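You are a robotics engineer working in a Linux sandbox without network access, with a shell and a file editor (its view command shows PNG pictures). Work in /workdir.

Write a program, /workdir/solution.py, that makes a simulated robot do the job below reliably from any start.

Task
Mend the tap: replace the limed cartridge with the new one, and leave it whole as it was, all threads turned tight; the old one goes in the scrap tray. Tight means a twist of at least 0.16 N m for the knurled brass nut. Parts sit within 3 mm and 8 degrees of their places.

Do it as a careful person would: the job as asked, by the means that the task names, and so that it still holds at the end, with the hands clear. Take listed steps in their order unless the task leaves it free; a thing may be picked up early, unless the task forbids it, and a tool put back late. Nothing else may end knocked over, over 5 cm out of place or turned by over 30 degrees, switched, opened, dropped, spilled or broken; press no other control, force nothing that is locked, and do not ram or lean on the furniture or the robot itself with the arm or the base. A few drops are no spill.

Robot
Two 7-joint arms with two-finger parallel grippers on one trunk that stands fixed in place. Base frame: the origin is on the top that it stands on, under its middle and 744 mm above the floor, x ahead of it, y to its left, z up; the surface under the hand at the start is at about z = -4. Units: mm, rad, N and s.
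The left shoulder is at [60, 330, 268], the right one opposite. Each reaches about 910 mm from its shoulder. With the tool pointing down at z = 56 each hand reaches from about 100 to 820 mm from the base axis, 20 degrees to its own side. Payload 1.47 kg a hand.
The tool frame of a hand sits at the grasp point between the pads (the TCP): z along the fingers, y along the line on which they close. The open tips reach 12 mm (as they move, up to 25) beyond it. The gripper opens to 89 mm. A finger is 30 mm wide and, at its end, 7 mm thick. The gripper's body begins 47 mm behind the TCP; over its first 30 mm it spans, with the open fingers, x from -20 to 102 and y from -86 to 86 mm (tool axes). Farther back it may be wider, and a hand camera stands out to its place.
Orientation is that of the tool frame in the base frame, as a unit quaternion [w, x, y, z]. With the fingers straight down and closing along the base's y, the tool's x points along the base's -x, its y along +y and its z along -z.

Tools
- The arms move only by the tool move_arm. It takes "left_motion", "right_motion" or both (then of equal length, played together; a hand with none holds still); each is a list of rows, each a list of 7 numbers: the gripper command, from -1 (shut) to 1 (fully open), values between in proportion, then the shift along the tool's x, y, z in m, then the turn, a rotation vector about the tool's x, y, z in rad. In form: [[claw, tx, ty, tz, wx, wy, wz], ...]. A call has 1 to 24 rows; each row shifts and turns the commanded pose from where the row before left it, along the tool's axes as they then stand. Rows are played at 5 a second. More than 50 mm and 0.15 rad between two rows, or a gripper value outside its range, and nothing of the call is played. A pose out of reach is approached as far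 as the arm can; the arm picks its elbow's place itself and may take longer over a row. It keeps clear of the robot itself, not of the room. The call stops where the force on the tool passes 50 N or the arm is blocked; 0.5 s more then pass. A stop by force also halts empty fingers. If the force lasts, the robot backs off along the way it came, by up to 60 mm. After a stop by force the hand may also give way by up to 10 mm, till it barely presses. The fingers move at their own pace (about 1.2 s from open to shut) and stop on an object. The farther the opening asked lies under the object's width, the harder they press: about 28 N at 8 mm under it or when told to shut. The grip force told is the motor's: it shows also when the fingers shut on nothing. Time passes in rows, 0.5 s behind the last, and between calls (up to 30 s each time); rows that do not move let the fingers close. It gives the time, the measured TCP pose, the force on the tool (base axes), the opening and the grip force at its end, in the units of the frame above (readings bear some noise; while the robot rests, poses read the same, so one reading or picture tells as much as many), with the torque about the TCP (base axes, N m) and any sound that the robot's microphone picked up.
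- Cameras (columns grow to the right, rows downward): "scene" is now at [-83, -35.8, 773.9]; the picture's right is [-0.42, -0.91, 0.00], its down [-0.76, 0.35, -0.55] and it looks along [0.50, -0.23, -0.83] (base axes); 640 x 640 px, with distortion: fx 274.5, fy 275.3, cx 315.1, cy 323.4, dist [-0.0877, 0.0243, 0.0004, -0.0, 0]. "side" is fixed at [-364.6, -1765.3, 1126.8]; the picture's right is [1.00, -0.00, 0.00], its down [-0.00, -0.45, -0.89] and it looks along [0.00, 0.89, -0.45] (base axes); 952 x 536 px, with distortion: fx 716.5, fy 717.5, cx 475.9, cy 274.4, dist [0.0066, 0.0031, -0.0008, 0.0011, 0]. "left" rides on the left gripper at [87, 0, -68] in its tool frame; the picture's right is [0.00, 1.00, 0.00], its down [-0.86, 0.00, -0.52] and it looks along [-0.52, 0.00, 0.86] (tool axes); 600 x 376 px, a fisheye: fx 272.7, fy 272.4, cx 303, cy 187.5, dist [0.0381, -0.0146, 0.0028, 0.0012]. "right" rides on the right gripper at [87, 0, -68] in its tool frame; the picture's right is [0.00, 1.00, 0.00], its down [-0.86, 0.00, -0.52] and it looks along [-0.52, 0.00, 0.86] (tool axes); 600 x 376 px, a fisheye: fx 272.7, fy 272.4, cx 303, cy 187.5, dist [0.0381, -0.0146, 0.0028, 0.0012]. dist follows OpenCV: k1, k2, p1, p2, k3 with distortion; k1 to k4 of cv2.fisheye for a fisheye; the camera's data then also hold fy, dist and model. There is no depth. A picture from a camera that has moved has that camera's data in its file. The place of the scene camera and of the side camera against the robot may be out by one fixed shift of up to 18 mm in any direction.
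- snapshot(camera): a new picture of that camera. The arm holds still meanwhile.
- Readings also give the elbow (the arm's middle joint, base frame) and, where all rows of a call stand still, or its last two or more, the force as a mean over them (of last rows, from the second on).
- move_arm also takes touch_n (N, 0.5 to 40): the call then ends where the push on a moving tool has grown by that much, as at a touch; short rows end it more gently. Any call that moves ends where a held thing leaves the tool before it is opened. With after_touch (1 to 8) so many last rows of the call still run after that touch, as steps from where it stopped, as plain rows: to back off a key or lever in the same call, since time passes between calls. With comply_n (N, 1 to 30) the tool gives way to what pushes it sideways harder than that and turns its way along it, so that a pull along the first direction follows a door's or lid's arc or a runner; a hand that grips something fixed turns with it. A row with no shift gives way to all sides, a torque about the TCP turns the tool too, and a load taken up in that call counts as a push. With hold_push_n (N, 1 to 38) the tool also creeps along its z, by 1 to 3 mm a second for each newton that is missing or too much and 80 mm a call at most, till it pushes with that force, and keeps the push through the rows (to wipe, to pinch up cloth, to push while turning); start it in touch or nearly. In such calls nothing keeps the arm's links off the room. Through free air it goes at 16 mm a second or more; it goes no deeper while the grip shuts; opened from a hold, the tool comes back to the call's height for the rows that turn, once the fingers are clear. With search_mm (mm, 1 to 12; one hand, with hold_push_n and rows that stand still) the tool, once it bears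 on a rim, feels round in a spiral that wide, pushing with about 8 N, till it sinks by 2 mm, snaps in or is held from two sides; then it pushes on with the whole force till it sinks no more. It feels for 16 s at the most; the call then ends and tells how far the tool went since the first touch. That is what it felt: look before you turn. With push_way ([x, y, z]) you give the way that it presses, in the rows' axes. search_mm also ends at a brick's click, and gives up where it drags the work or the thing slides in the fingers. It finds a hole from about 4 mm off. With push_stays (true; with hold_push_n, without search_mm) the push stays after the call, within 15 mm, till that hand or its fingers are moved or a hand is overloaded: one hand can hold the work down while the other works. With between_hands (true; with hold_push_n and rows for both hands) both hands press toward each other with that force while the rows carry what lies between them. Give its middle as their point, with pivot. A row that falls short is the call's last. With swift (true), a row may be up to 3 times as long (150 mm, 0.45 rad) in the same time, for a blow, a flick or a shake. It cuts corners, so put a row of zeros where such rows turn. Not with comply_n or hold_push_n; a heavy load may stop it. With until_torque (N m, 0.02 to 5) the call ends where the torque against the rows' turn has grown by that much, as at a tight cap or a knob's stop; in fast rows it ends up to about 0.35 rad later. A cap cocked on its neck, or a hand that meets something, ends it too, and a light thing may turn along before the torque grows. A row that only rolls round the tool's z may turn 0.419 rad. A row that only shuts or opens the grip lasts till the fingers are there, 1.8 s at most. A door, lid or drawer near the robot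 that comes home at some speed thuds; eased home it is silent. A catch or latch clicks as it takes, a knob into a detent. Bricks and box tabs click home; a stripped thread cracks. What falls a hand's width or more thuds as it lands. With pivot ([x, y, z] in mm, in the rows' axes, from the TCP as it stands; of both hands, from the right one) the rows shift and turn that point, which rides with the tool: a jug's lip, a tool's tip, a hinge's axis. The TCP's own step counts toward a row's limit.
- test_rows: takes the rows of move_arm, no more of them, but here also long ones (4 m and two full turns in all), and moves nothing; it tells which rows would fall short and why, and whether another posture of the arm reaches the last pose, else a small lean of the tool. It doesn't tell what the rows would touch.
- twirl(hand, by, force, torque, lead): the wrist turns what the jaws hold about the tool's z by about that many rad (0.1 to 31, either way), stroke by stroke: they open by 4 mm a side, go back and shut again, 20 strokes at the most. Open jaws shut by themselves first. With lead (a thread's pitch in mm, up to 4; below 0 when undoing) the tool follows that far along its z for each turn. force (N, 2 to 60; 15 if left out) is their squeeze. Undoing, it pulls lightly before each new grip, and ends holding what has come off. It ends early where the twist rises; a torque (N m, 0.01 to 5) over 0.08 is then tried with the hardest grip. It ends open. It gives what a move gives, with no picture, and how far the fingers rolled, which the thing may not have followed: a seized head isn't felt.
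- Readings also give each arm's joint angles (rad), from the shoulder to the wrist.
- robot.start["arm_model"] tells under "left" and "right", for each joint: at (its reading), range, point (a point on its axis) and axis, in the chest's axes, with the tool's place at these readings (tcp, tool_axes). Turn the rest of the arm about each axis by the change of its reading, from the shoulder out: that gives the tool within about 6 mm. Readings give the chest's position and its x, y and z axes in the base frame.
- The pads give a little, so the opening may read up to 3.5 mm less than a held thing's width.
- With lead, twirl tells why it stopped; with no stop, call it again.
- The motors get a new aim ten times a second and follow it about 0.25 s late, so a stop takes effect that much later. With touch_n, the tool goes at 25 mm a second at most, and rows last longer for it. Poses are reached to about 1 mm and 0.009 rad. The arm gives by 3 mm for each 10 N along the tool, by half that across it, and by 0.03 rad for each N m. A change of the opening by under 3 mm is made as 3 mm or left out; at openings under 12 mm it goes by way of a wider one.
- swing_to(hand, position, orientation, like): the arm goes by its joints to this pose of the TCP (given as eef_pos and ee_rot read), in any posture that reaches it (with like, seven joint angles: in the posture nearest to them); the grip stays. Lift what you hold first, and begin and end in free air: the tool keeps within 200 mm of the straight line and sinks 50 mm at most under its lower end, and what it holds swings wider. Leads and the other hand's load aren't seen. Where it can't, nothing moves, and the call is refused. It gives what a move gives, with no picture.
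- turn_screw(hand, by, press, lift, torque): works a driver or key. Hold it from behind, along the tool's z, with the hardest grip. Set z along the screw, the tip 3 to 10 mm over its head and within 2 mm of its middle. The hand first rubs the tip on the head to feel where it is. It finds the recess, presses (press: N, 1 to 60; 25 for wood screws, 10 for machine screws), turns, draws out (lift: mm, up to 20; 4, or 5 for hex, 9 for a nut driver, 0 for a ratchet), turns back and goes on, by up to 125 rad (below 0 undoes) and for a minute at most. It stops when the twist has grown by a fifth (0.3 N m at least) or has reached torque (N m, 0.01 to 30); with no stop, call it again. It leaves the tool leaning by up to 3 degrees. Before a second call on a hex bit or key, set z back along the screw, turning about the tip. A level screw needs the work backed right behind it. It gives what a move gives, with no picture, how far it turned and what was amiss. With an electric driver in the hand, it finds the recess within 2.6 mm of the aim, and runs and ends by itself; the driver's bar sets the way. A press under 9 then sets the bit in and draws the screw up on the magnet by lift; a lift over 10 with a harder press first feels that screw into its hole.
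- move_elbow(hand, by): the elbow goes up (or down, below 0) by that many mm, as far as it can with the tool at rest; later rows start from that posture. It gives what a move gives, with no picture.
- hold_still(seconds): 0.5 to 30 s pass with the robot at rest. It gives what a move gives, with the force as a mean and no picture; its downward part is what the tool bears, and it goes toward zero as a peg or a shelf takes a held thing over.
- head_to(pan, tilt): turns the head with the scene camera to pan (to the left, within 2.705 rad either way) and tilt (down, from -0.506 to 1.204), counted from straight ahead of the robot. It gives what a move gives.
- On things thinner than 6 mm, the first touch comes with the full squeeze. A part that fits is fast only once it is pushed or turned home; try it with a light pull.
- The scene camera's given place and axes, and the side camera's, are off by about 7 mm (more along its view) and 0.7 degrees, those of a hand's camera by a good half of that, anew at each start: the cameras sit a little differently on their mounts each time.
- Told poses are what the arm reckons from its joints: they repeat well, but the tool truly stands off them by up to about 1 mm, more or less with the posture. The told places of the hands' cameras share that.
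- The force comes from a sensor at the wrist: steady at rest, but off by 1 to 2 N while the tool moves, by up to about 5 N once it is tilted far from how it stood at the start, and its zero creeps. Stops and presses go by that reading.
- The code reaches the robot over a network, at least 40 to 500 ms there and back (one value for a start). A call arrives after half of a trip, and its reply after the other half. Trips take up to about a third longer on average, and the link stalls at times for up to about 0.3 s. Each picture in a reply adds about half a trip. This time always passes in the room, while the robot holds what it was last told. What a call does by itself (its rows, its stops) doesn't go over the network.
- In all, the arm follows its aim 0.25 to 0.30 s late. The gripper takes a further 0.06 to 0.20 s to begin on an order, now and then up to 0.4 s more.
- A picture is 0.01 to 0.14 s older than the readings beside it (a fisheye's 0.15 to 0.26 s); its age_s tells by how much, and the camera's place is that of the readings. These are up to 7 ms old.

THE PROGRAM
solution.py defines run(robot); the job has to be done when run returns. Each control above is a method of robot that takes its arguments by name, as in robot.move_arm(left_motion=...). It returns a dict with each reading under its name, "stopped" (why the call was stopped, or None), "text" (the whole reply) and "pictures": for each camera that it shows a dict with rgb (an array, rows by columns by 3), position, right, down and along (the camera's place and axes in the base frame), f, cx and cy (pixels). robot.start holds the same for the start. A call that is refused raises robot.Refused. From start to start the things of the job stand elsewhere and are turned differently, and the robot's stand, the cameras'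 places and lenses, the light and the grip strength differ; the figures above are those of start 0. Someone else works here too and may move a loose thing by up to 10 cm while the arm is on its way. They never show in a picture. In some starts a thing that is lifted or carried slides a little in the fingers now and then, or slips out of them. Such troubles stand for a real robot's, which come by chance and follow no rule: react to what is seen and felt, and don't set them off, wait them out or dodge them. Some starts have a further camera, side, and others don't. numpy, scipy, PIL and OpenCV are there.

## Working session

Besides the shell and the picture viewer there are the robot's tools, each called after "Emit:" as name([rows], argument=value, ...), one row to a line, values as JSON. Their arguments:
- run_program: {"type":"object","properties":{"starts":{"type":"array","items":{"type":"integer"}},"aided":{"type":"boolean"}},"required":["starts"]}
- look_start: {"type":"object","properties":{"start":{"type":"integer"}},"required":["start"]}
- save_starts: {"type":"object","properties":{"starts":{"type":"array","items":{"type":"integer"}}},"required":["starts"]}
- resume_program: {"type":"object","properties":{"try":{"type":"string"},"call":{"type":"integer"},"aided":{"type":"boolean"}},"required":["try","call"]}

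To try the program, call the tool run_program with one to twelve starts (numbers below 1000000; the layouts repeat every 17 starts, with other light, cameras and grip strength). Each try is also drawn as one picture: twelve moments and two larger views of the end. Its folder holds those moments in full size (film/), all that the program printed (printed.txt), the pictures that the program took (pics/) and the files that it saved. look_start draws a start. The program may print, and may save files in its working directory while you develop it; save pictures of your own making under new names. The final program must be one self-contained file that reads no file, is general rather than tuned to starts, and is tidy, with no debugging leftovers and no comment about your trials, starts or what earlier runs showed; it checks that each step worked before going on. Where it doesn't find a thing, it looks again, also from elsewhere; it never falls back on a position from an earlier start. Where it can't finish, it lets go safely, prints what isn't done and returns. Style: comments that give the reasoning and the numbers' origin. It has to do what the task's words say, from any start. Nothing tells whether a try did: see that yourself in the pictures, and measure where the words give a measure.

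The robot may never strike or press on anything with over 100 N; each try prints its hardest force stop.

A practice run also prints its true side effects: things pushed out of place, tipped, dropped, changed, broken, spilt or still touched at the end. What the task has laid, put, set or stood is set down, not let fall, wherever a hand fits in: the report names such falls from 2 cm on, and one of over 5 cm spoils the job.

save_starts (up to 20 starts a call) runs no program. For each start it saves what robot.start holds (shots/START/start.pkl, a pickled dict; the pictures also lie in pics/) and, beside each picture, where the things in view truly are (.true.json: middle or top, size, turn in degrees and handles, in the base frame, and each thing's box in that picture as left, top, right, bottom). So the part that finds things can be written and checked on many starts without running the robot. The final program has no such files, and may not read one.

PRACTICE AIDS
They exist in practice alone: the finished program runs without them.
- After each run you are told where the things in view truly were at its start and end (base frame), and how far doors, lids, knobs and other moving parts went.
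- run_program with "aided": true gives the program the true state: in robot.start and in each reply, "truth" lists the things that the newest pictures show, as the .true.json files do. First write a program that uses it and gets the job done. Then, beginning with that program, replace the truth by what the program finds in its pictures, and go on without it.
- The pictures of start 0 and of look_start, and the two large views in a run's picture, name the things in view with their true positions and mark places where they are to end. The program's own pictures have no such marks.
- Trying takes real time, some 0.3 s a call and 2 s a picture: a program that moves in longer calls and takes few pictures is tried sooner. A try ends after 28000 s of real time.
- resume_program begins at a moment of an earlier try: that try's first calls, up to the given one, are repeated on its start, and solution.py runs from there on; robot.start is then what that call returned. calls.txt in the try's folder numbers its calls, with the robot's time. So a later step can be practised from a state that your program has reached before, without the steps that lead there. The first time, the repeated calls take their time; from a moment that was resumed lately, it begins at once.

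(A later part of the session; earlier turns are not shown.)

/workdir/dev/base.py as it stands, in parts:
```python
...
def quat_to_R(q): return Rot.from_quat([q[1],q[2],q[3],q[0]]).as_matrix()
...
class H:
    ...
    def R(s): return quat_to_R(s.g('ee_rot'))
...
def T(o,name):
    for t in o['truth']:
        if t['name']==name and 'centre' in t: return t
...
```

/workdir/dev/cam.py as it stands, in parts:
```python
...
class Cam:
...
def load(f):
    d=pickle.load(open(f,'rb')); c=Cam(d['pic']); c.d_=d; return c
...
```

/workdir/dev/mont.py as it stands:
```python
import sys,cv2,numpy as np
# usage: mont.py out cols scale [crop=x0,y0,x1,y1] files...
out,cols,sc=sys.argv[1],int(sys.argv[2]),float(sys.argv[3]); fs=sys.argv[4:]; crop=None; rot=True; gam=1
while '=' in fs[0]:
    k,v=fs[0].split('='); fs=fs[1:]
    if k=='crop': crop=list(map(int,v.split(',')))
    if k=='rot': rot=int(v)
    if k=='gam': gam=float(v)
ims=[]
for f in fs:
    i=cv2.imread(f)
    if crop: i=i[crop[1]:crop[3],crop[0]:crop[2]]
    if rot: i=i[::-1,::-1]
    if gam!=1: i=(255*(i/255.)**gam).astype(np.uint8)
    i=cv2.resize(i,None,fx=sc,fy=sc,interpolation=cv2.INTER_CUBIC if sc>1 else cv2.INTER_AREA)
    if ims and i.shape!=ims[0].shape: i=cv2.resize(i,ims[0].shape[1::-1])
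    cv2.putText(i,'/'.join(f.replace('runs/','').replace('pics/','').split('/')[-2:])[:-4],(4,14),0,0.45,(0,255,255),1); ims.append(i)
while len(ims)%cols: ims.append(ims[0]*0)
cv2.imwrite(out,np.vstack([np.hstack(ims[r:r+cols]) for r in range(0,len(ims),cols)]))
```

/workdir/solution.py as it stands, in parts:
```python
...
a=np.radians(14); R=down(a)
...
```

Emit:
resume_program(try="008_start0", call=159, aided=true)

```text
start 0: the program ran to its end; ended at 259 s after 56 calls; force stops 1, the hardest at 50 N; side effects: tp cartridge is still touched; tp limed was dropped, not set down; picture: runs/010_start0/film.png
truly, at the start (base frame, mm): new cartridge middle [382.0, -273.0, 47.0], turned 80.0 degrees; chrome tap cover middle [266.0, -102.0, 100.0], turned -76.0 degrees; black tap lever middle [237.0, -110.0, 140.0], turned -76.0 degrees; scrap tray top [258.0, -275.0, 12.0], turned -76.0 degrees; tap leaflet middle [528.0, -71.0, 129.0], turned -78.0 degrees; basin tap body middle [241.0, -108.0, 50.0], turned -76.0 degrees; tap work board middle [275.0, -100.0, 9.0], turned -76.0 degrees; red t-shirt middle [378.0, -714.0, 28.0], its own corners (two of the hem, then the upper outer ends) [[302.0, -738.0, -3.0], [370.0, -712.0, -3.0], [449.0, -797.0, -3.0], [305.0, -653.0, -3.0]], the middle of its top edge [464.0, -715.0, 1.0], 21% lying open; scrap tray middle [258.0, -275.0, 21.0], turned -76.0 degrees
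truly, at the end (base frame, mm): new cartridge middle [266.0, -103.0, 108.0], turned 83.0 degrees; red pressure ring middle [324.0, -82.0, 18.0], turned -26.0 degrees; knurled brass nut middle [326.0, 27.0, 26.0], turned -13.0 degrees; chrome tap cover middle [304.0, 93.0, 30.0], turned -82.0 degrees; black tap lever middle [207.0, 151.0, 21.0], turned -76.0 degrees; limed cartridge middle [262.0, -198.0, 47.0], turned -75.0 degrees; scrap tray top [258.0, -275.0, 12.0], turned -76.0 degrees; basin tap body middle [242.0, -109.0, 50.0], turned -76.0 degrees; tap work board middle [275.0, -100.0, 9.0], turned -76.0 degrees; scrap tray middle [258.0, -275.0, 21.0], turned -76.0 degrees; tap leaflet middle [528.0, -71.0, 129.0], turned -78.0 degrees; red t-shirt middle [378.0, -714.0, 28.0], its own corners (two of the hem, then the upper outer ends) [[302.0, -738.0, -3.0], [370.0, -712.0, -3.0], [449.0, -797.0, -3.0], [305.0, -653.0, -3.0]], the middle of its top edge [464.0, -715.0, 1.0], 21% lying open
.5 F [-1.1, 1.8, 4.3] M [0.07, -0.02, 0.03] w 18.0 j7 -1.707 []
push t 209.8 p [265.4, -103.1, 149.6] yaw 14.5 F [-2.4, 4.6, 10.1] M [0.2, 0.04, 0.04] w 18.0 j7 -1.705 []
push t 211.0 p [265.4, -103.0, 143.6] yaw 14.4 F [-1.4, 2.6, 4.7] M [0.12, 0.03, 0.03] w 18.0 j7 -1.702 []
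push t 212.3 p [265.3, -103.2, 141.5] yaw 14.4 F [-1.8, 3.2, 6.9] M [0.15, 0.05, 0.02] w 18.0 j7 -1.702 []
push t 213.5 p [265.4, -103.3, 138.7] yaw 14.4 F [-1.8, 3.4, 7.0] M [0.11, 0.05, 0.02] w 18.0 j7 -1.698 []
push t 214.7 p [265.5, -103.1, 136.2] yaw 14.4 F [-1.9, 3.5, 7.1] M [0.13, 0.04, 0.02] w 18.0 j7 -1.696 []
push t 215.9 p [265.5, -102.7, 132.8] yaw 14.4 F [-2.3, 3.9, 7.3] M [0.16, 0.06, 0.02] w 18.0 j7 -1.693 []
push t 217.2 p [265.7, -102.9, 130.5] yaw 14.4 F [-2.6, 4.3, 7.5] M [0.16, 0.04, 0.02] w 18.0 j7 -1.691 []
push t 218.4 p [265.7, -102.9, 128.2] yaw 14.5 F [-2.5, 4.7, 9.0] M [0.14, 0.07, 0.01] w 18.0 j7 -1.689 []
push t 219.6 p [265.7, -103.0, 128.2] yaw 14.5 F [-4.4, 8.5, 16.7] M [0.22, 0.12, 0.04] w 18.0 j7 -1.689 []
push t 220.8 p [265.7, -103.1, 128.2] yaw 14.5 F [-5.5, 10.7, 20.6] M [0.24, 0.15, 0.03] w 18.0 j7 -1.689 []
push t 222.1 p [265.8, -103.2, 128.1] yaw 14.5 F [-6.7, 13.8, 26.9] M [0.32, 0.2, 0.04] w 18.0 j7 -1.688 []
     TRUE new cartridge [266.0, -103.0, 107.0] [30.0, 30.0, 78.0] 81.0 0 [68.0, 147.0]
     TRUE basin tap body [242.0, -108.0, 50.0] [100.0, 150.0, 84.0] -76.0 0 [8.0, 92.0]
 t 223.4 p [265.8, -103.1, 128.0] yaw 14.5 F [-2.8, 5.5, 10.4] M [0.13, 0.07, 0.02] w 18.0 j7 -1.689 []
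     TRUE new cartridge [266.0, -103.0, 107.0] [30.0, 30.0, 78.0] 81.0 0 [68.0, 147.0]
ring t 230.5 p [226.4, 11.9, 35.9] yaw 13.9 F [-0.1, 0.0, 0.2] M [-0.01, -0.01, 0.01] w 28.1 j7 -1.773 []
off 1.5 t 238.0 p [268.3, -101.8, 143.3] yaw 14.5 F [2.0, -0.1, 2.6] M [-0.02, -0.09, 0.01] w 28.1 j7 -1.696 []
off 3 t 242.9 p [268.9, -101.7, 142.4] yaw 14.0 F [0.5, 0.2, 0.8] M [-0.02, -0.01, 0.01] w 28.1 j7 -1.709 []
     TRUE red pressure ring [284.0, -98.0, 131.0] [29.0, 29.0, 11.0] -41.0 48 [112.0, 150.0]
ring down t 246.7 p [266.3, -102.1, 144.9] yaw 14.1 F [2.4, -0.1, 0.4] M [0.02, -0.06, 0.01] w 28.1 j7 -1.716 ["stopped in row 6 (left hand): the force on the tool changed by as much as was asked; the commanded pose now lies on the row's line, as far along as the tool got"]
     TRUE red pressure ring [324.0, -82.0, 18.0] [29.0, 29.0, 11.0] -26.0 19 [6.0, 30.0]
nut t 255.0 p [328.3, 15.7, 37.9] yaw 14.0 F [-0.1, -0.1, 0.3] M [0.01, -0.01, 0.01] w 46.8 j7 -1.944 []
```

```bash
cd /workdir; d=$(ls -d runs/*|tail -1); echo $d; cut -c1-190 $d/printed.txt; tail -1 $d/calls.txt
```

```text
runs/010_start0
off 1.5 t 200.0 p [265.9, -102.2, 149.5] yaw 13.8 F [-0.8, -0.2, 0.1] M [0.01, 0.02, 0.02] w 18.0 j7 -1.724 ["stopped in row 8 (left hand): the force on the tool changed by as much as was as
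off 3 t 204.6 p [268.1, -101.4, 151.9] yaw 14.4 F [-0.4, 0.0, 0.7] M [0.04, -0.02, 0.01] w 18.0 j7 -1.712 ["stopped in row 7 (left hand): the force on the tool changed by as much as was aske
     TRUE new cartridge [269.0, -102.0, 138.0] [30.0, 30.0, 78.0] 80.0 1 [98.0, 177.0]
push t 208.6 p [265.3, -103.0, 149.6] yaw 14.5 F [-1.1, 1.8, 4.3] M [0.07, -0.02, 0.03] w 18.0 j7 -1.707 []
push t 209.8 p [265.4, -103.1, 149.6] yaw 14.5 F [-2.4, 4.6, 10.1] M [0.2, 0.04, 0.04] w 18.0 j7 -1.705 []
push t 211.0 p [265.4, -103.0, 143.6] yaw 14.4 F [-1.4, 2.6, 4.7] M [0.12, 0.03, 0.03] w 18.0 j7 -1.702 []
push t 212.3 p [265.3, -103.2, 141.5] yaw 14.4 F [-1.8, 3.2, 6.9] M [0.15, 0.05, 0.02] w 18.0 j7 -1.702 []
push t 213.5 p [265.4, -103.3, 138.7] yaw 14.4 F [-1.8, 3.4, 7.0] M [0.11, 0.05, 0.02] w 18.0 j7 -1.698 []
push t 214.7 p [265.5, -103.1, 136.2] yaw 14.4 F [-1.9, 3.5, 7.1] M [0.13, 0.04, 0.02] w 18.0 j7 -1.696 []
push t 215.9 p [265.5, -102.7, 132.8] yaw 14.4 F [-2.3, 3.9, 7.3] M [0.16, 0.06, 0.02] w 18.0 j7 -1.693 []
push t 217.2 p [265.7, -102.9, 130.5] yaw 14.4 F [-2.6, 4.3, 7.5] M [0.16, 0.04, 0.02] w 18.0 j7 -1.691 []
push t 218.4 p [265.7, -102.9, 128.2] yaw 14.5 F [-2.5, 4.7, 9.0] M [0.14, 0.07, 0.01] w 18.0 j7 -1.689 []
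push t 219.6 p [265.7, -103.0, 128.2] yaw 14.5 F [-4.4, 8.5, 16.7] M [0.22, 0.12, 0.04] w 18.0 j7 -1.689 []
push t 220.8 p [265.7, -103.1, 128.2] yaw 14.5 F [-5.5, 10.7, 20.6] M [0.24, 0.15, 0.03] w 18.0 j7 -1.689 []
push t 222.1 p [265.8, -103.2, 128.1] yaw 14.5 F [-6.7, 13.8, 26.9] M [0.32, 0.2, 0.04] w 18.0 j7 -1.688 []
     TRUE new cartridge [266.0, -103.0, 107.0] [30.0, 30.0, 78.0] 81.0 0 [68.0, 147.0]
     TRUE basin tap body [242.0, -108.0, 50.0] [100.0, 150.0, 84.0] -76.0 0 [8.0, 92.0]
 t 223.4 p [265.8, -103.1, 128.0] yaw 14.5 F [-2.8, 5.5, 10.4] M [0.13, 0.07, 0.02] w 18.0 j7 -1.689 []
     TRUE new cartridge [266.0, -103.0, 107.0] [30.0, 30.0, 78.0] 81.0 0 [68.0, 147.0]
ring t 230.5 p [226.4, 11.9, 35.9] yaw 13.9 F [-0.1, 0.0, 0.2] M [-0.01, -0.01, 0.01] w 28.1 j7 -1.773 []
off 1.5 t 238.0 p [268.3, -101.8, 143.3] yaw 14.5 F [2.0, -0.1, 2.6] M [-0.02, -0.09, 0.01] w 28.1 j7 -1.696 []
off 3 t 242.9 p [268.9, -101.7, 142.4] yaw 14.0 F [0.5, 0.2, 0.8] M [-0.02, -0.01, 0.01] w 28.1 j7 -1.709 []
     TRUE red pressure ring [284.0, -98.0, 131.0] [29.0, 29.0, 11.0] -41.0 48 [112.0, 150.0]
ring down t 246.7 p [266.3, -102.1, 144.9] yaw 14.1 F [2.4, -0.1, 0.4] M [0.02, -0.06, 0.01] w 28.1 j7 -1.716 ["stopped in row 6 (left hand): the force on the tool changed by as much as was 
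     TRUE red pressure ring [324.0, -82.0, 18.0] [29.0, 29.0, 11.0] -26.0 19 [6.0, 30.0]
nut t 255.0 p [328.3, 15.7, 37.9] yaw 14.0 F [-0.1, -0.1, 0.3] M [0.01, -0.01, 0.01] w 46.8 j7 -1.944 []
215 259.0 s snapshot
```

```bash
cd /workdir; cat > /tmp/t.py <<'E'
import sys,glob; sys.path.insert(0,'dev')
from cam import *; from base import quat_to_R,Rot
np.set_printoptions(precision=2,suppress=True,linewidth=200)
for s in range(17):
    st=pickle.load(open(f'shots/{s}/start.pkl','rb'))
    for h in ('left','right'):
        c=Cam(st['pictures'][h]); R=quat_to_R(st[h+'_ee_rot'])
        print(s,h,R.T@(c.p-st[h+'_eef_pos']),(c.R@R)[[0,2]].ravel()*100,c.K[[0,1,0,1],[0,1,2,2]],c.d*100,c.rgb.shape)
    c=Cam(st['pictures']['scene']); print('   scene',c.K[[0,1,0,1],[0,1,2,2]],c.d,c.fish)
for f in sorted(glob.glob('runs/002*/*.pkl'))[:12]:
    c=load(f); print(f,c.d_['R'].T@(c.p-c.d_['p']),(c.R@c.d_['R'])[[0,2]].ravel()*100)
E
python3 /tmp/t.py; python3 dev/mont.py /tmp/a.png 4 0.8 $(for s in 1 2 3 4 5 6 7 8 9 10 11 12 13 14 15 16; do echo shots/$s/pics/000_left.png; done)
```

```text
0 left [ 86.6   -0.13 -68.2 ] [ -0.1  100.     0.18 -51.93  -0.2   85.46] [272.7 272.4 303.  187.5] [ 3.81 -1.46  0.28  0.12] (376, 600, 3)
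0 right [ 86.4    0.26 -66.1 ] [  0.01 100.     0.13 -51.92  -0.1   85.47] [272.7 272.4 303.  187.5] [ 3.81 -1.46  0.28  0.12] (376, 600, 3)
   scene [274.5 275.3 315.1 323.4] [-0.09  0.02  0.   -0.    0.  ] False
1 left [ 86.76  -0.14 -68.17] [  0.01 100.    -0.04 -51.72   0.04  85.58] [272.7 272.4 303.  187.5] [ 3.81 -1.46  0.28  0.12] (376, 600, 3)
1 right [ 86.6   0.7 -66.5] [  0.15 100.     0.05 -51.8    0.03  85.53] [272.7 272.4 303.  187.5] [ 3.81 -1.46  0.28  0.12] (376, 600, 3)
   scene [300.6 301.4 315.1 323.4] [-0.09  0.02  0.   -0.    0.  ] False
2 left [ 86.   -0.2 -66.9] [ -0.1  100.    -0.14 -51.61   0.07  85.66] [272.7 272.4 303.  187.5] [ 3.81 -1.46  0.28  0.12] (376, 600, 3)
2 right [ 86.5   0.8 -66.3] [ -0.16 100.    -0.11 -51.67   0.02  85.62] [272.7 272.4 303.  187.5] [ 3.81 -1.46  0.28  0.12] (376, 600, 3)
   scene [271.4 272.1 315.1 323.4] [-0.09  0.02  0.   -0.    0.  ] False
3 left [ 86.9  -0.2 -68.3] [  0.06 100.    -0.08 -51.73   0.1   85.58] [272.7 272.4 303.  187.5] [ 3.81 -1.46  0.28  0.12] (376, 600, 3)
3 right [ 86.6   0.7 -66.5] [  0.1  100.     0.01 -51.68   0.05  85.6 ] [272.7 272.4 303.  187.5] [ 3.81 -1.46  0.28  0.12] (376, 600, 3)
   scene [342.6 343.5 315.1 323.4] [-0.09  0.02  0.   -0.    0.  ] False
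4 left [ 86.5    0.03 -68.6 ] [  0.09 100.     0.08 -51.74  -0.02  85.57] [272.7 272.4 303.  187.5] [ 3.81 -1.46  0.28  0.12] (376, 600, 3)
4 right [ 86.5    0.57 -66.3 ] [ -0.04 100.     0.   -51.72  -0.01  85.59] [272.7 272.4 303.  187.5] [ 3.81 -1.46  0.28  0.12] (376, 600, 3)
   scene [328.8 329.7 315.1 323.4] [-0.09  0.02  0.   -0.    0.  ] False
5 left [ 86.56   0.1  -68.37] [  0.05 100.     0.05 -51.77  -0.02  85.55] [272.7 272.4 303.  187.5] [ 3.81 -1.46  0.28  0.12] (376, 600, 3)
5 right [ 87.    0.4 -66.4] [  0.16 100.     0.04 -51.84   0.06  85.52] [272.7 272.4 303.  187.5] [ 3.81 -1.46  0.28  0.12] (376, 600, 3)
   scene [285.4 286.2 315.1 323.4] [-0.09  0.02  0.   -0.    0.  ] False
6 left [ 86.7   0.3 -68.4] [  0.03 100.    -0.03 -51.85   0.05  85.5 ] [272.7 272.4 303.  187.5] [ 3.81 -1.46  0.28  0.12] (376, 600, 3)
6 right [ 86.6   0.4 -66.2] [ -0.02 100.     0.01 -51.9   -0.02  85.48] [272.7 272.4 303.  187.5] [ 3.81 -1.46  0.28  0.12] (376, 600, 3)
   scene [292.7 293.5 315.1 323.4] [-0.09  0.02  0.   -0.    0.  ] False
7 left [ 86.7  -0.3 -68.2] [ -0.08 100.     0.05 -51.78  -0.08  85.55] [272.7 272.4 303.  187.5] [ 3.81 -1.46  0.28  0.12] (376, 600, 3)
7 right [ 86.6    0.57 -66.4 ] [ -0.05 100.    -0.01 -51.89  -0.02  85.49] [272.7 272.4 303.  187.5] [ 3.81 -1.46  0.28  0.12] (376, 600, 3)
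   scene [268.3 269.1 315.1 323.4] [-0.09  0.02  0.   -0.    0.  ] False
8 left [ 86.84  -0.16 -68.43] [ -0.01 100.    -0.19 -51.73   0.16  85.58] [272.7 272.4 303.  187.5] [ 3.81 -1.46  0.28  0.12] (376, 600, 3)
8 right [ 86.4    0.47 -66.4 ] [ -0.12 100.    -0.08 -51.61  -0.    85.65] [272.7 272.4 303.  187.5] [ 3.81 -1.46  0.28  0.12] (376, 600, 3)
   scene [308.2 309.  315.1 323.4] [-0.09  0.02  0.   -0.    0.  ] False
9 left [ 86.43  -0.04 -68.45] [  0.02 100.     0.09 -51.6   -0.08  85.66] [272.7 272.4 303.  187.5] [ 3.81 -1.46  0.28  0.12] (376, 600, 3)
9 right [ 86.5    0.13 -66.6 ] [  0.03 100.     0.05 -51.73  -0.03  85.58] [272.7 272.4 303.  187.5] [ 3.81 -1.46  0.28  0.12] (376, 600, 3)
   scene [300.4 301.2 315.1 323.4] [-0.09  0.02  0.   -0.    0.  ] False
10 left [ 86.5   0.1 -68.4] [  0.12 100.    -0.12 -51.7    0.15  85.6 ] [272.7 272.4 303.  187.5] [ 3.81 -1.46  0.28  0.12] (376, 600, 3)
10 right [ 86.63   0.39 -66.33] [ -0.02 100.    -0.01 -51.81   0.    85.53] [272.7 272.4 303.  187.5] [ 3.81 -1.46  0.28  0.12] (376, 600, 3)
   scene [276.2 277.  315.1 323.4] [-0.09  0.02  0.   -0.    0.  ] False
11 left [ 86.6  -0.2 -68.1] [ -0.09 100.    -0.16 -51.62   0.1   85.65] [272.7 272.4 303.  187.5] [ 3.81 -1.46  0.28  0.12] (376, 600, 3)
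11 right [ 86.5   0.6 -66.3] [ -0.13 100.     0.03 -51.62  -0.1   85.65] [272.7 272.4 303.  187.5] [ 3.81 -1.46  0.28  0.12] (376, 600, 3)
   scene [271.1 271.8 315.1 323.4] [-0.09  0.02  0.   -0.    0.  ] False
12 left [ 86.86  -0.06 -68.27] [  0.11 100.     0.03 -51.64   0.02  85.64] [272.7 272.4 303.  187.5] [ 3.81 -1.46  0.28  0.12] (376, 600, 3)
12 right [ 86.83   0.65 -66.13] [  0.02 100.     0.03 -51.76  -0.02  85.56] [272.7 272.4 303.  187.5] [ 3.81 -1.46  0.28  0.12] (376, 600, 3)
   scene [268.3 269.1 315.1 323.4] [-0.09  0.02  0.   -0.    0.  ] False
13 left [ 86.3    0.04 -68.4 ] [ -0.02 100.     0.02 -51.57  -0.02  85.68] [272.7 272.4 303.  187.5] [ 3.81 -1.46  0.28  0.12] (376, 600, 3)
13 right [ 87.    0.6 -66.1] [  0.06 100.     0.04 -51.68  -0.01  85.61] [272.7 272.4 303.  187.5] [ 3.81 -1.46  0.28  0.12] (376, 600, 3)
   scene [352.8 353.7 315.1 323.4] [-0.09  0.02  0.   -0.    0.  ] False
14 left [ 87.1    0.29 -68.6 ] [  0.02 100.    -0.11 -51.61   0.1   85.65] [272.7 272.4 303.  187.5] [ 3.81 -1.46  0.28  0.12] (376, 600, 3)
14 right [ 86.7    0.23 -66.5 ] [ -0.01 100.    -0.1  -51.73   0.09  85.58] [272.7 272.4 303.  187.5] [ 3.81 -1.46  0.28  0.12] (376, 600, 3)
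   scene [314.  314.9 315.1 323.4] [-0.09  0.02  0.   -0.    0.  ] False
15 left [ 87.1   0.1 -68.1] [ -0.16 100.     0.11 -51.7   -0.18  85.6 ] [272.7 272.4 303.  187.5] [ 3.81 -1.46  0.28  0.12] (376, 600, 3)
15 right [ 86.27   0.67 -66.37] [ -0.26 100.     0.09 -51.76  -0.21  85.56] [272.7 272.4 303.  187.5] [ 3.81 -1.46  0.28  0.12] (376, 600, 3)
   scene [358.  359.  315.1 323.4] [-0.09  0.02  0.   -0.    0.  ] False
16 left [ 86.8   -0.02 -68.4 ] [  0.03 100.    -0.03 -51.66   0.04  85.62] [272.7 272.4 303.  187.5] [ 3.81 -1.46  0.28  0.12] (376, 600, 3)
16 right [ 86.4   0.6 -66.3] [  0.09 100.    -0.1  -51.75   0.13  85.57] [272.7 272.4 303.  187.5] [ 3.81 -1.46  0.28  0.12] (376, 600, 3)
   scene [328.2 329.1 315.1 323.4] [-0.09  0.02  0.   -0.    0.  ] False
runs/002_start0/car0.pkl [ 86.31   0.53 -66.69] [  0.02 100.     0.23 -51.58  -0.18  85.67]
runs/002_start0/car1.pkl [ 86.45   0.56 -66.54] [  0.04 100.     0.1  -51.56  -0.06  85.68]
runs/002_start0/car2.pkl [ 86.74   0.3  -66.22] [  0.08 100.01   0.26 -51.89  -0.18  85.49]
runs/002_start0/car3.pkl [ 86.61   1.01 -65.95] [  0.   100.     0.24 -51.93  -0.21  85.46]
runs/002_start0/leaf0.pkl [ 86.96   0.61 -68.12] [ -0.05 100.     0.29 -51.99  -0.27  85.42]
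runs/002_start0/leaf1.pkl [ 87.06   0.01 -68.06] [  0.   100.01   0.14 -51.82  -0.12  85.52]
runs/002_start0/leaf2.pkl [ 87.34   0.14 -67.73] [ -0.04 100.     0.22 -51.98  -0.2   85.43]
runs/002_start0/leaf3.pkl [ 86.95  -0.39 -68.19] [  0.15 100.     0.02 -51.85   0.05  85.51]
runs/002_start0/leaf4.pkl [ 86.57  -0.45 -68.73] [  0.1   99.99   0.03 -51.81   0.01  85.53]
runs/002_start0/leaf5.pkl [ 86.83  -0.29 -68.75] [  0.1   99.99   0.14 -51.95  -0.07  85.44]
runs/002_start0/tap0.pkl [ 86.7    0.64 -66.2 ] [ -0.03 100.     0.34 -51.74  -0.31  85.57]
runs/002_start0/tap1.pkl [ 86.79   0.4  -66.09] [  0.13 100.     0.08 -51.59  -0.    85.66]
```

View /tmp/a.png

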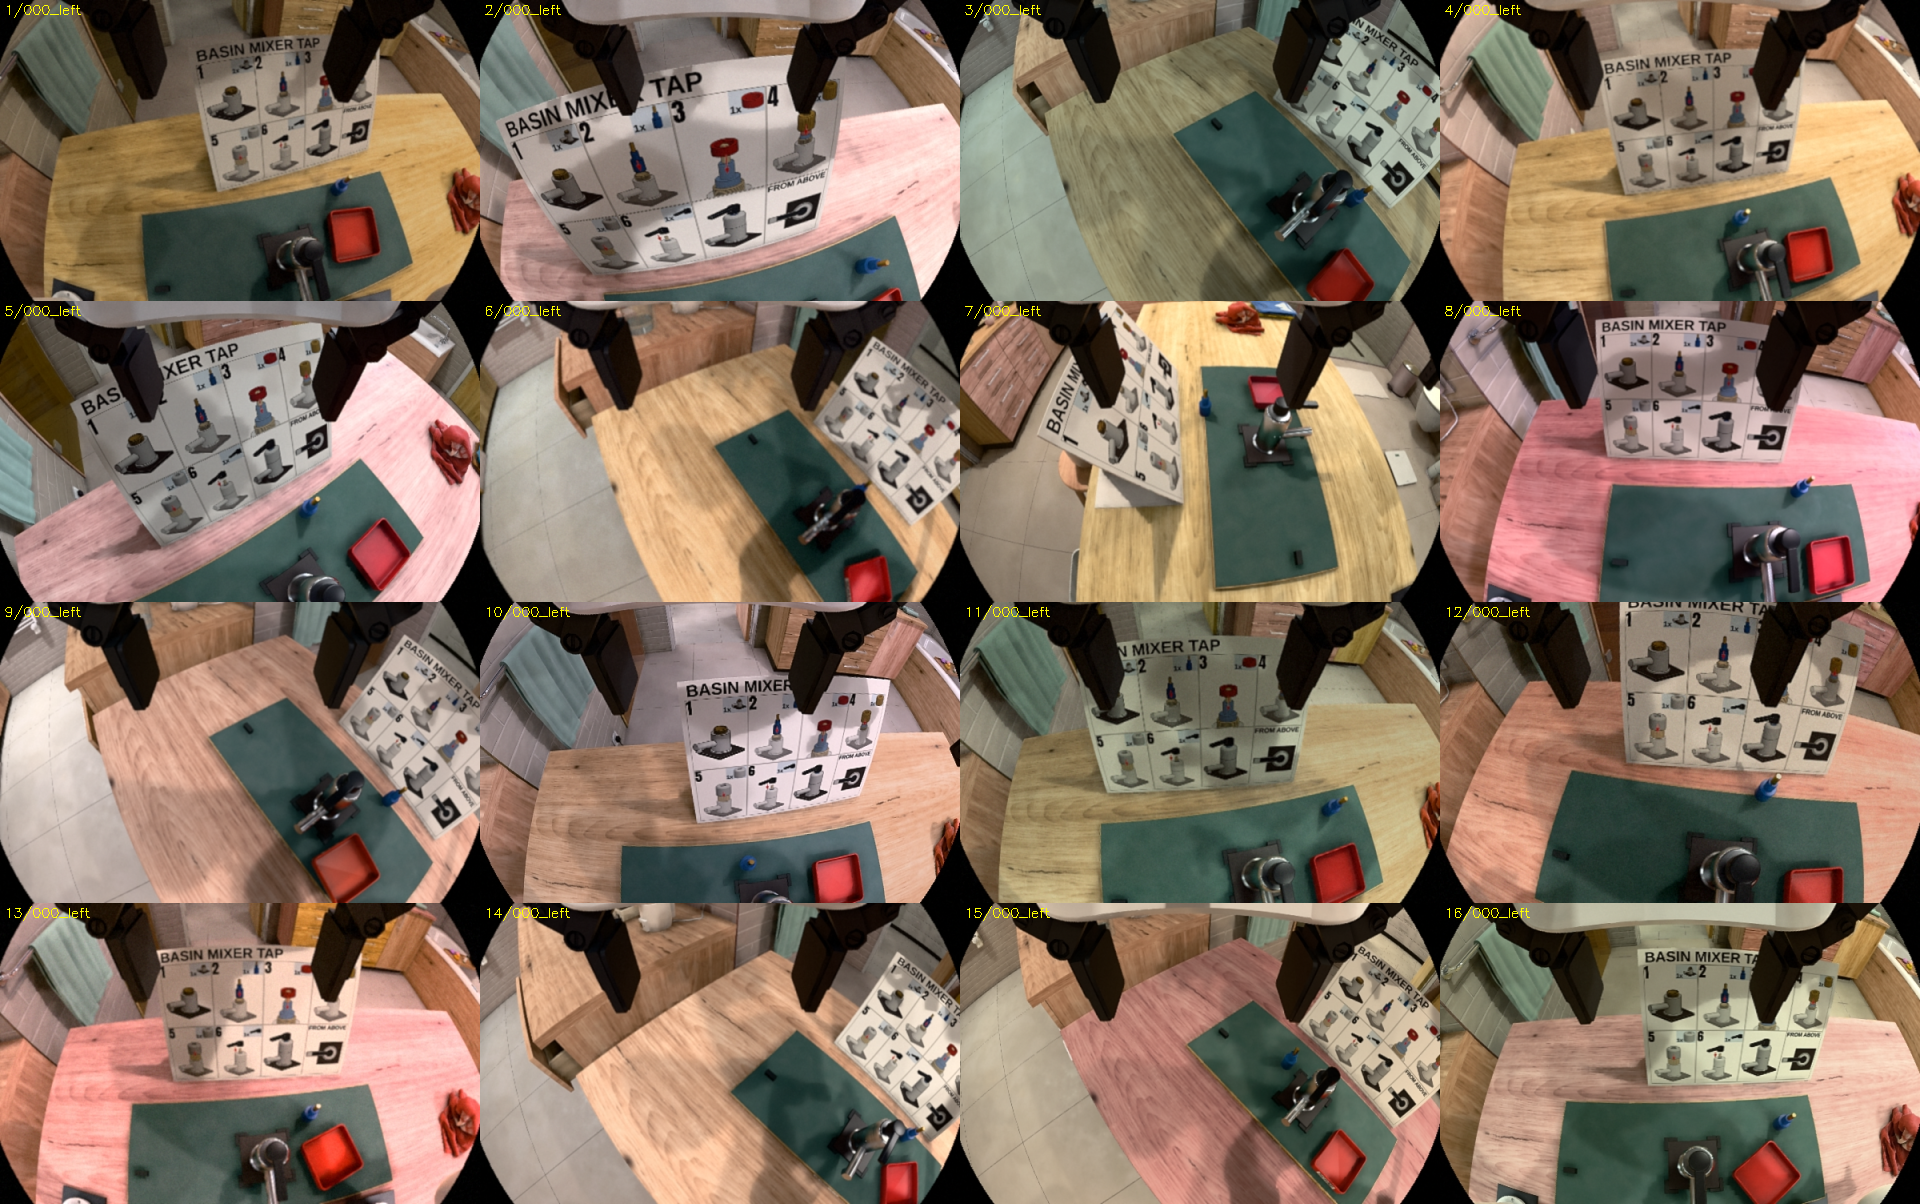

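```bash
cd /workdir; cat > dev/m0.py <<'E'
import numpy as np, cv2, pickle
from scipy.spatial.transform import Rotation
UP=np.array([0,0,1.])
def turn(v): return Rotation.from_rotvec(v).as_matrix()
def rotvec(R): return Rotation.from_matrix(R).as_rotvec()
def wrap(a): return (a+np.pi)%(2*np.pi)-np.pi
def heading(v): return np.arctan2(v[1],v[0])
def level(a): return np.array([np.cos(a),np.sin(a),0.])
def down(yaw,pitch=0.): return turn(UP*yaw)@turn([0,-pitch,0])@np.diag([-1.,1,-1])
def yaw_of(R): return wrap(heading(R[:,1])-np.pi/2)
def ext(w): return 12+np.sqrt(55**2-(35.465-(88.7-w)/2)**2)-42.04
class Hand:
    def __init__(s,robot,side):
        s.robot=robot; s.side=side; s.last=robot.start; s.claw=1.0
        s.sign=1 if side=='left' else -1; s.shoulder=np.array([60,330.*s.sign,268])
        s.aim=s.pos; s.aimR=s.R
    def g(s,k): return s.last[s.side+'_'+k]
    pos=property(lambda s:np.array(s.g('eef_pos'),float))
    R=property(lambda s:Rotation.from_quat(np.roll(s.g('ee_rot'),-1)).as_matrix())
    F=property(lambda s:np.array(s.g('wrist_force'),float))
    def say(s,t=''):
        print(t,'t',s.last['time'],'p',s.g('eef_pos'),'err',(s.pos-s.aim).round(1),(rotvec(s.R@s.aimR.T)*1000).round(0),'F',s.g('wrist_force'),'M',s.g('moment'),'w',s.g('grip_width'),'j',np.round(s.g('joint angles'),1),[l[:120] for l in s.last['text'].split('\n') if not l.startswith(('left','right','chest','head','time'))])
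    def play(s,rows,**k):
        for i in range(0,len(rows),24):
            s.last=s.robot.move_arm(**{s.side+'_motion':[[float(v) for v in r] for r in rows[i:i+24]]},**k)
            if s.last['stopped']: return False
        return True
    def twist(s,p,R): return wrap(yaw_of(R)-heading(p-s.shoulder)-np.pi)
    def rows(s,p,R,step):
        j=s.sign*s.g('joint angles')[6]
        now=j+wrap(s.twist(s.aim,s.aimR)-j)
        swing=s.twist(p,R)-now+heading(p-s.shoulder)-heading(s.aim-s.shoulder)
        lean=rotvec(s.aimR.T@turn(-swing*UP)@R)
        n=int(max(1,np.ceil(np.linalg.norm(p-s.aim)/step),np.ceil((abs(swing)+np.linalg.norm(lean))/0.145)))
        Rs=[turn(UP*swing*t)@s.aimR@turn(lean*t) for t in np.linspace(0,1,n+1)]
        return [[s.claw,*(a.T@(p-s.aim)/n/1000),*rotvec(a.T@b)] for a,b in zip(Rs,Rs[1:])]
    def go(s,p,R=None,step=40,**k):
        p=np.array(p,float); R=s.aimR if R is None else R
        ok=s.play(s.rows(p,R,step),**k)
        if ok: s.aim,s.aimR=p,R
        else:
            d=p-s.aim; d/=np.linalg.norm(d)+1e-9; s.aim=s.aim+d*((s.pos-s.aim)@d)
        return ok
    def trim(s):
        p=s.aim; s.aim=s.pos; s.go(p)
    def grip(s,w):
        s.claw=float(np.clip(w/88.7*2-1,-1,1)); return s.play([[s.claw,0,0,0,0,0,0]])
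    def roll(s,ang,dz=0,step=0.4,**k):
        n=int(np.ceil(abs(ang)/step)); ok=s.play([[s.claw,0,0,-dz/n/1000,0,0,-ang/n]]*n,**k)
        if ok: s.aim=s.aim+UP*dz; s.aimR=turn(UP*ang)@s.aimR
        else: s.aim=s.pos; s.aimR=down(yaw_of(s.R))
        return ok
    def snap(s,name,cam=None):
        o=s.robot.snapshot(camera=cam or s.side); pic=o['pictures'][cam or s.side]
        pickle.dump({'pic':pic,'truth':o.get('truth'),'p':s.pos,'R':s.R,'w':s.g('grip_width'),'aim':s.aim,'aimR':s.aimR,'text':o['text']},open(name+'.pkl','wb'))
        cv2.imwrite(name+'.png',pic['rgb'][:,:,::-1]); return o
def T(o,name):
    for t in o['truth']:
        if name in t['name'] and 'centre' in t: return t
def tr(o,*only):
    for t in o.get('truth',[]):
        if 'centre' in t and any(w in t['name'] for w in only): print('     TRUE',t['name'],t['centre'],t.get('yaw'),t.get('tilt'),t.get('foot_top_z'))
E
cat > dev/e10.py <<'E'
def run(robot):
    L=Hand(robot,'left'); R=Hand(robot,'right')
    c=T(robot.start,'cover'); ax=np.array(c['centre'])-UP*92; a=np.radians(c['yaw']+90)
    for h,o in ((L,R),(R,L)):
        o.go(o.aim*[1,1,0]+UP*380); p=np.array([330,o.sign*560,380.]); o.go(p,down(heading(p-o.shoulder)+np.pi+np.clip(o.sign*o.g('joint angles')[6],-1.5,1.5))); o.say('park')
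        h.go(h.aim*[1,1,0]+UP*380)
        hd=heading(ax-h.shoulder)+np.pi; sg=np.sign(h.sign*h.g('joint angles')[6])
        h.go(ax+UP*350,down(hd+sg*1.6))
        for i,(rho,z,pt) in enumerate([(1.6,300,0),(1.6,180,0),(0.5,230,0.0),(-0.6,230,-0.25),(-1.5,180,0)]):
            h.go(ax+UP*z,down(hd+sg*rho,pt)); h.say(h.side); h.snap(f'{h.side}{i}')
E
cat dev/m0.py dev/e10.py > solution.py
```

```text
(no output)
```

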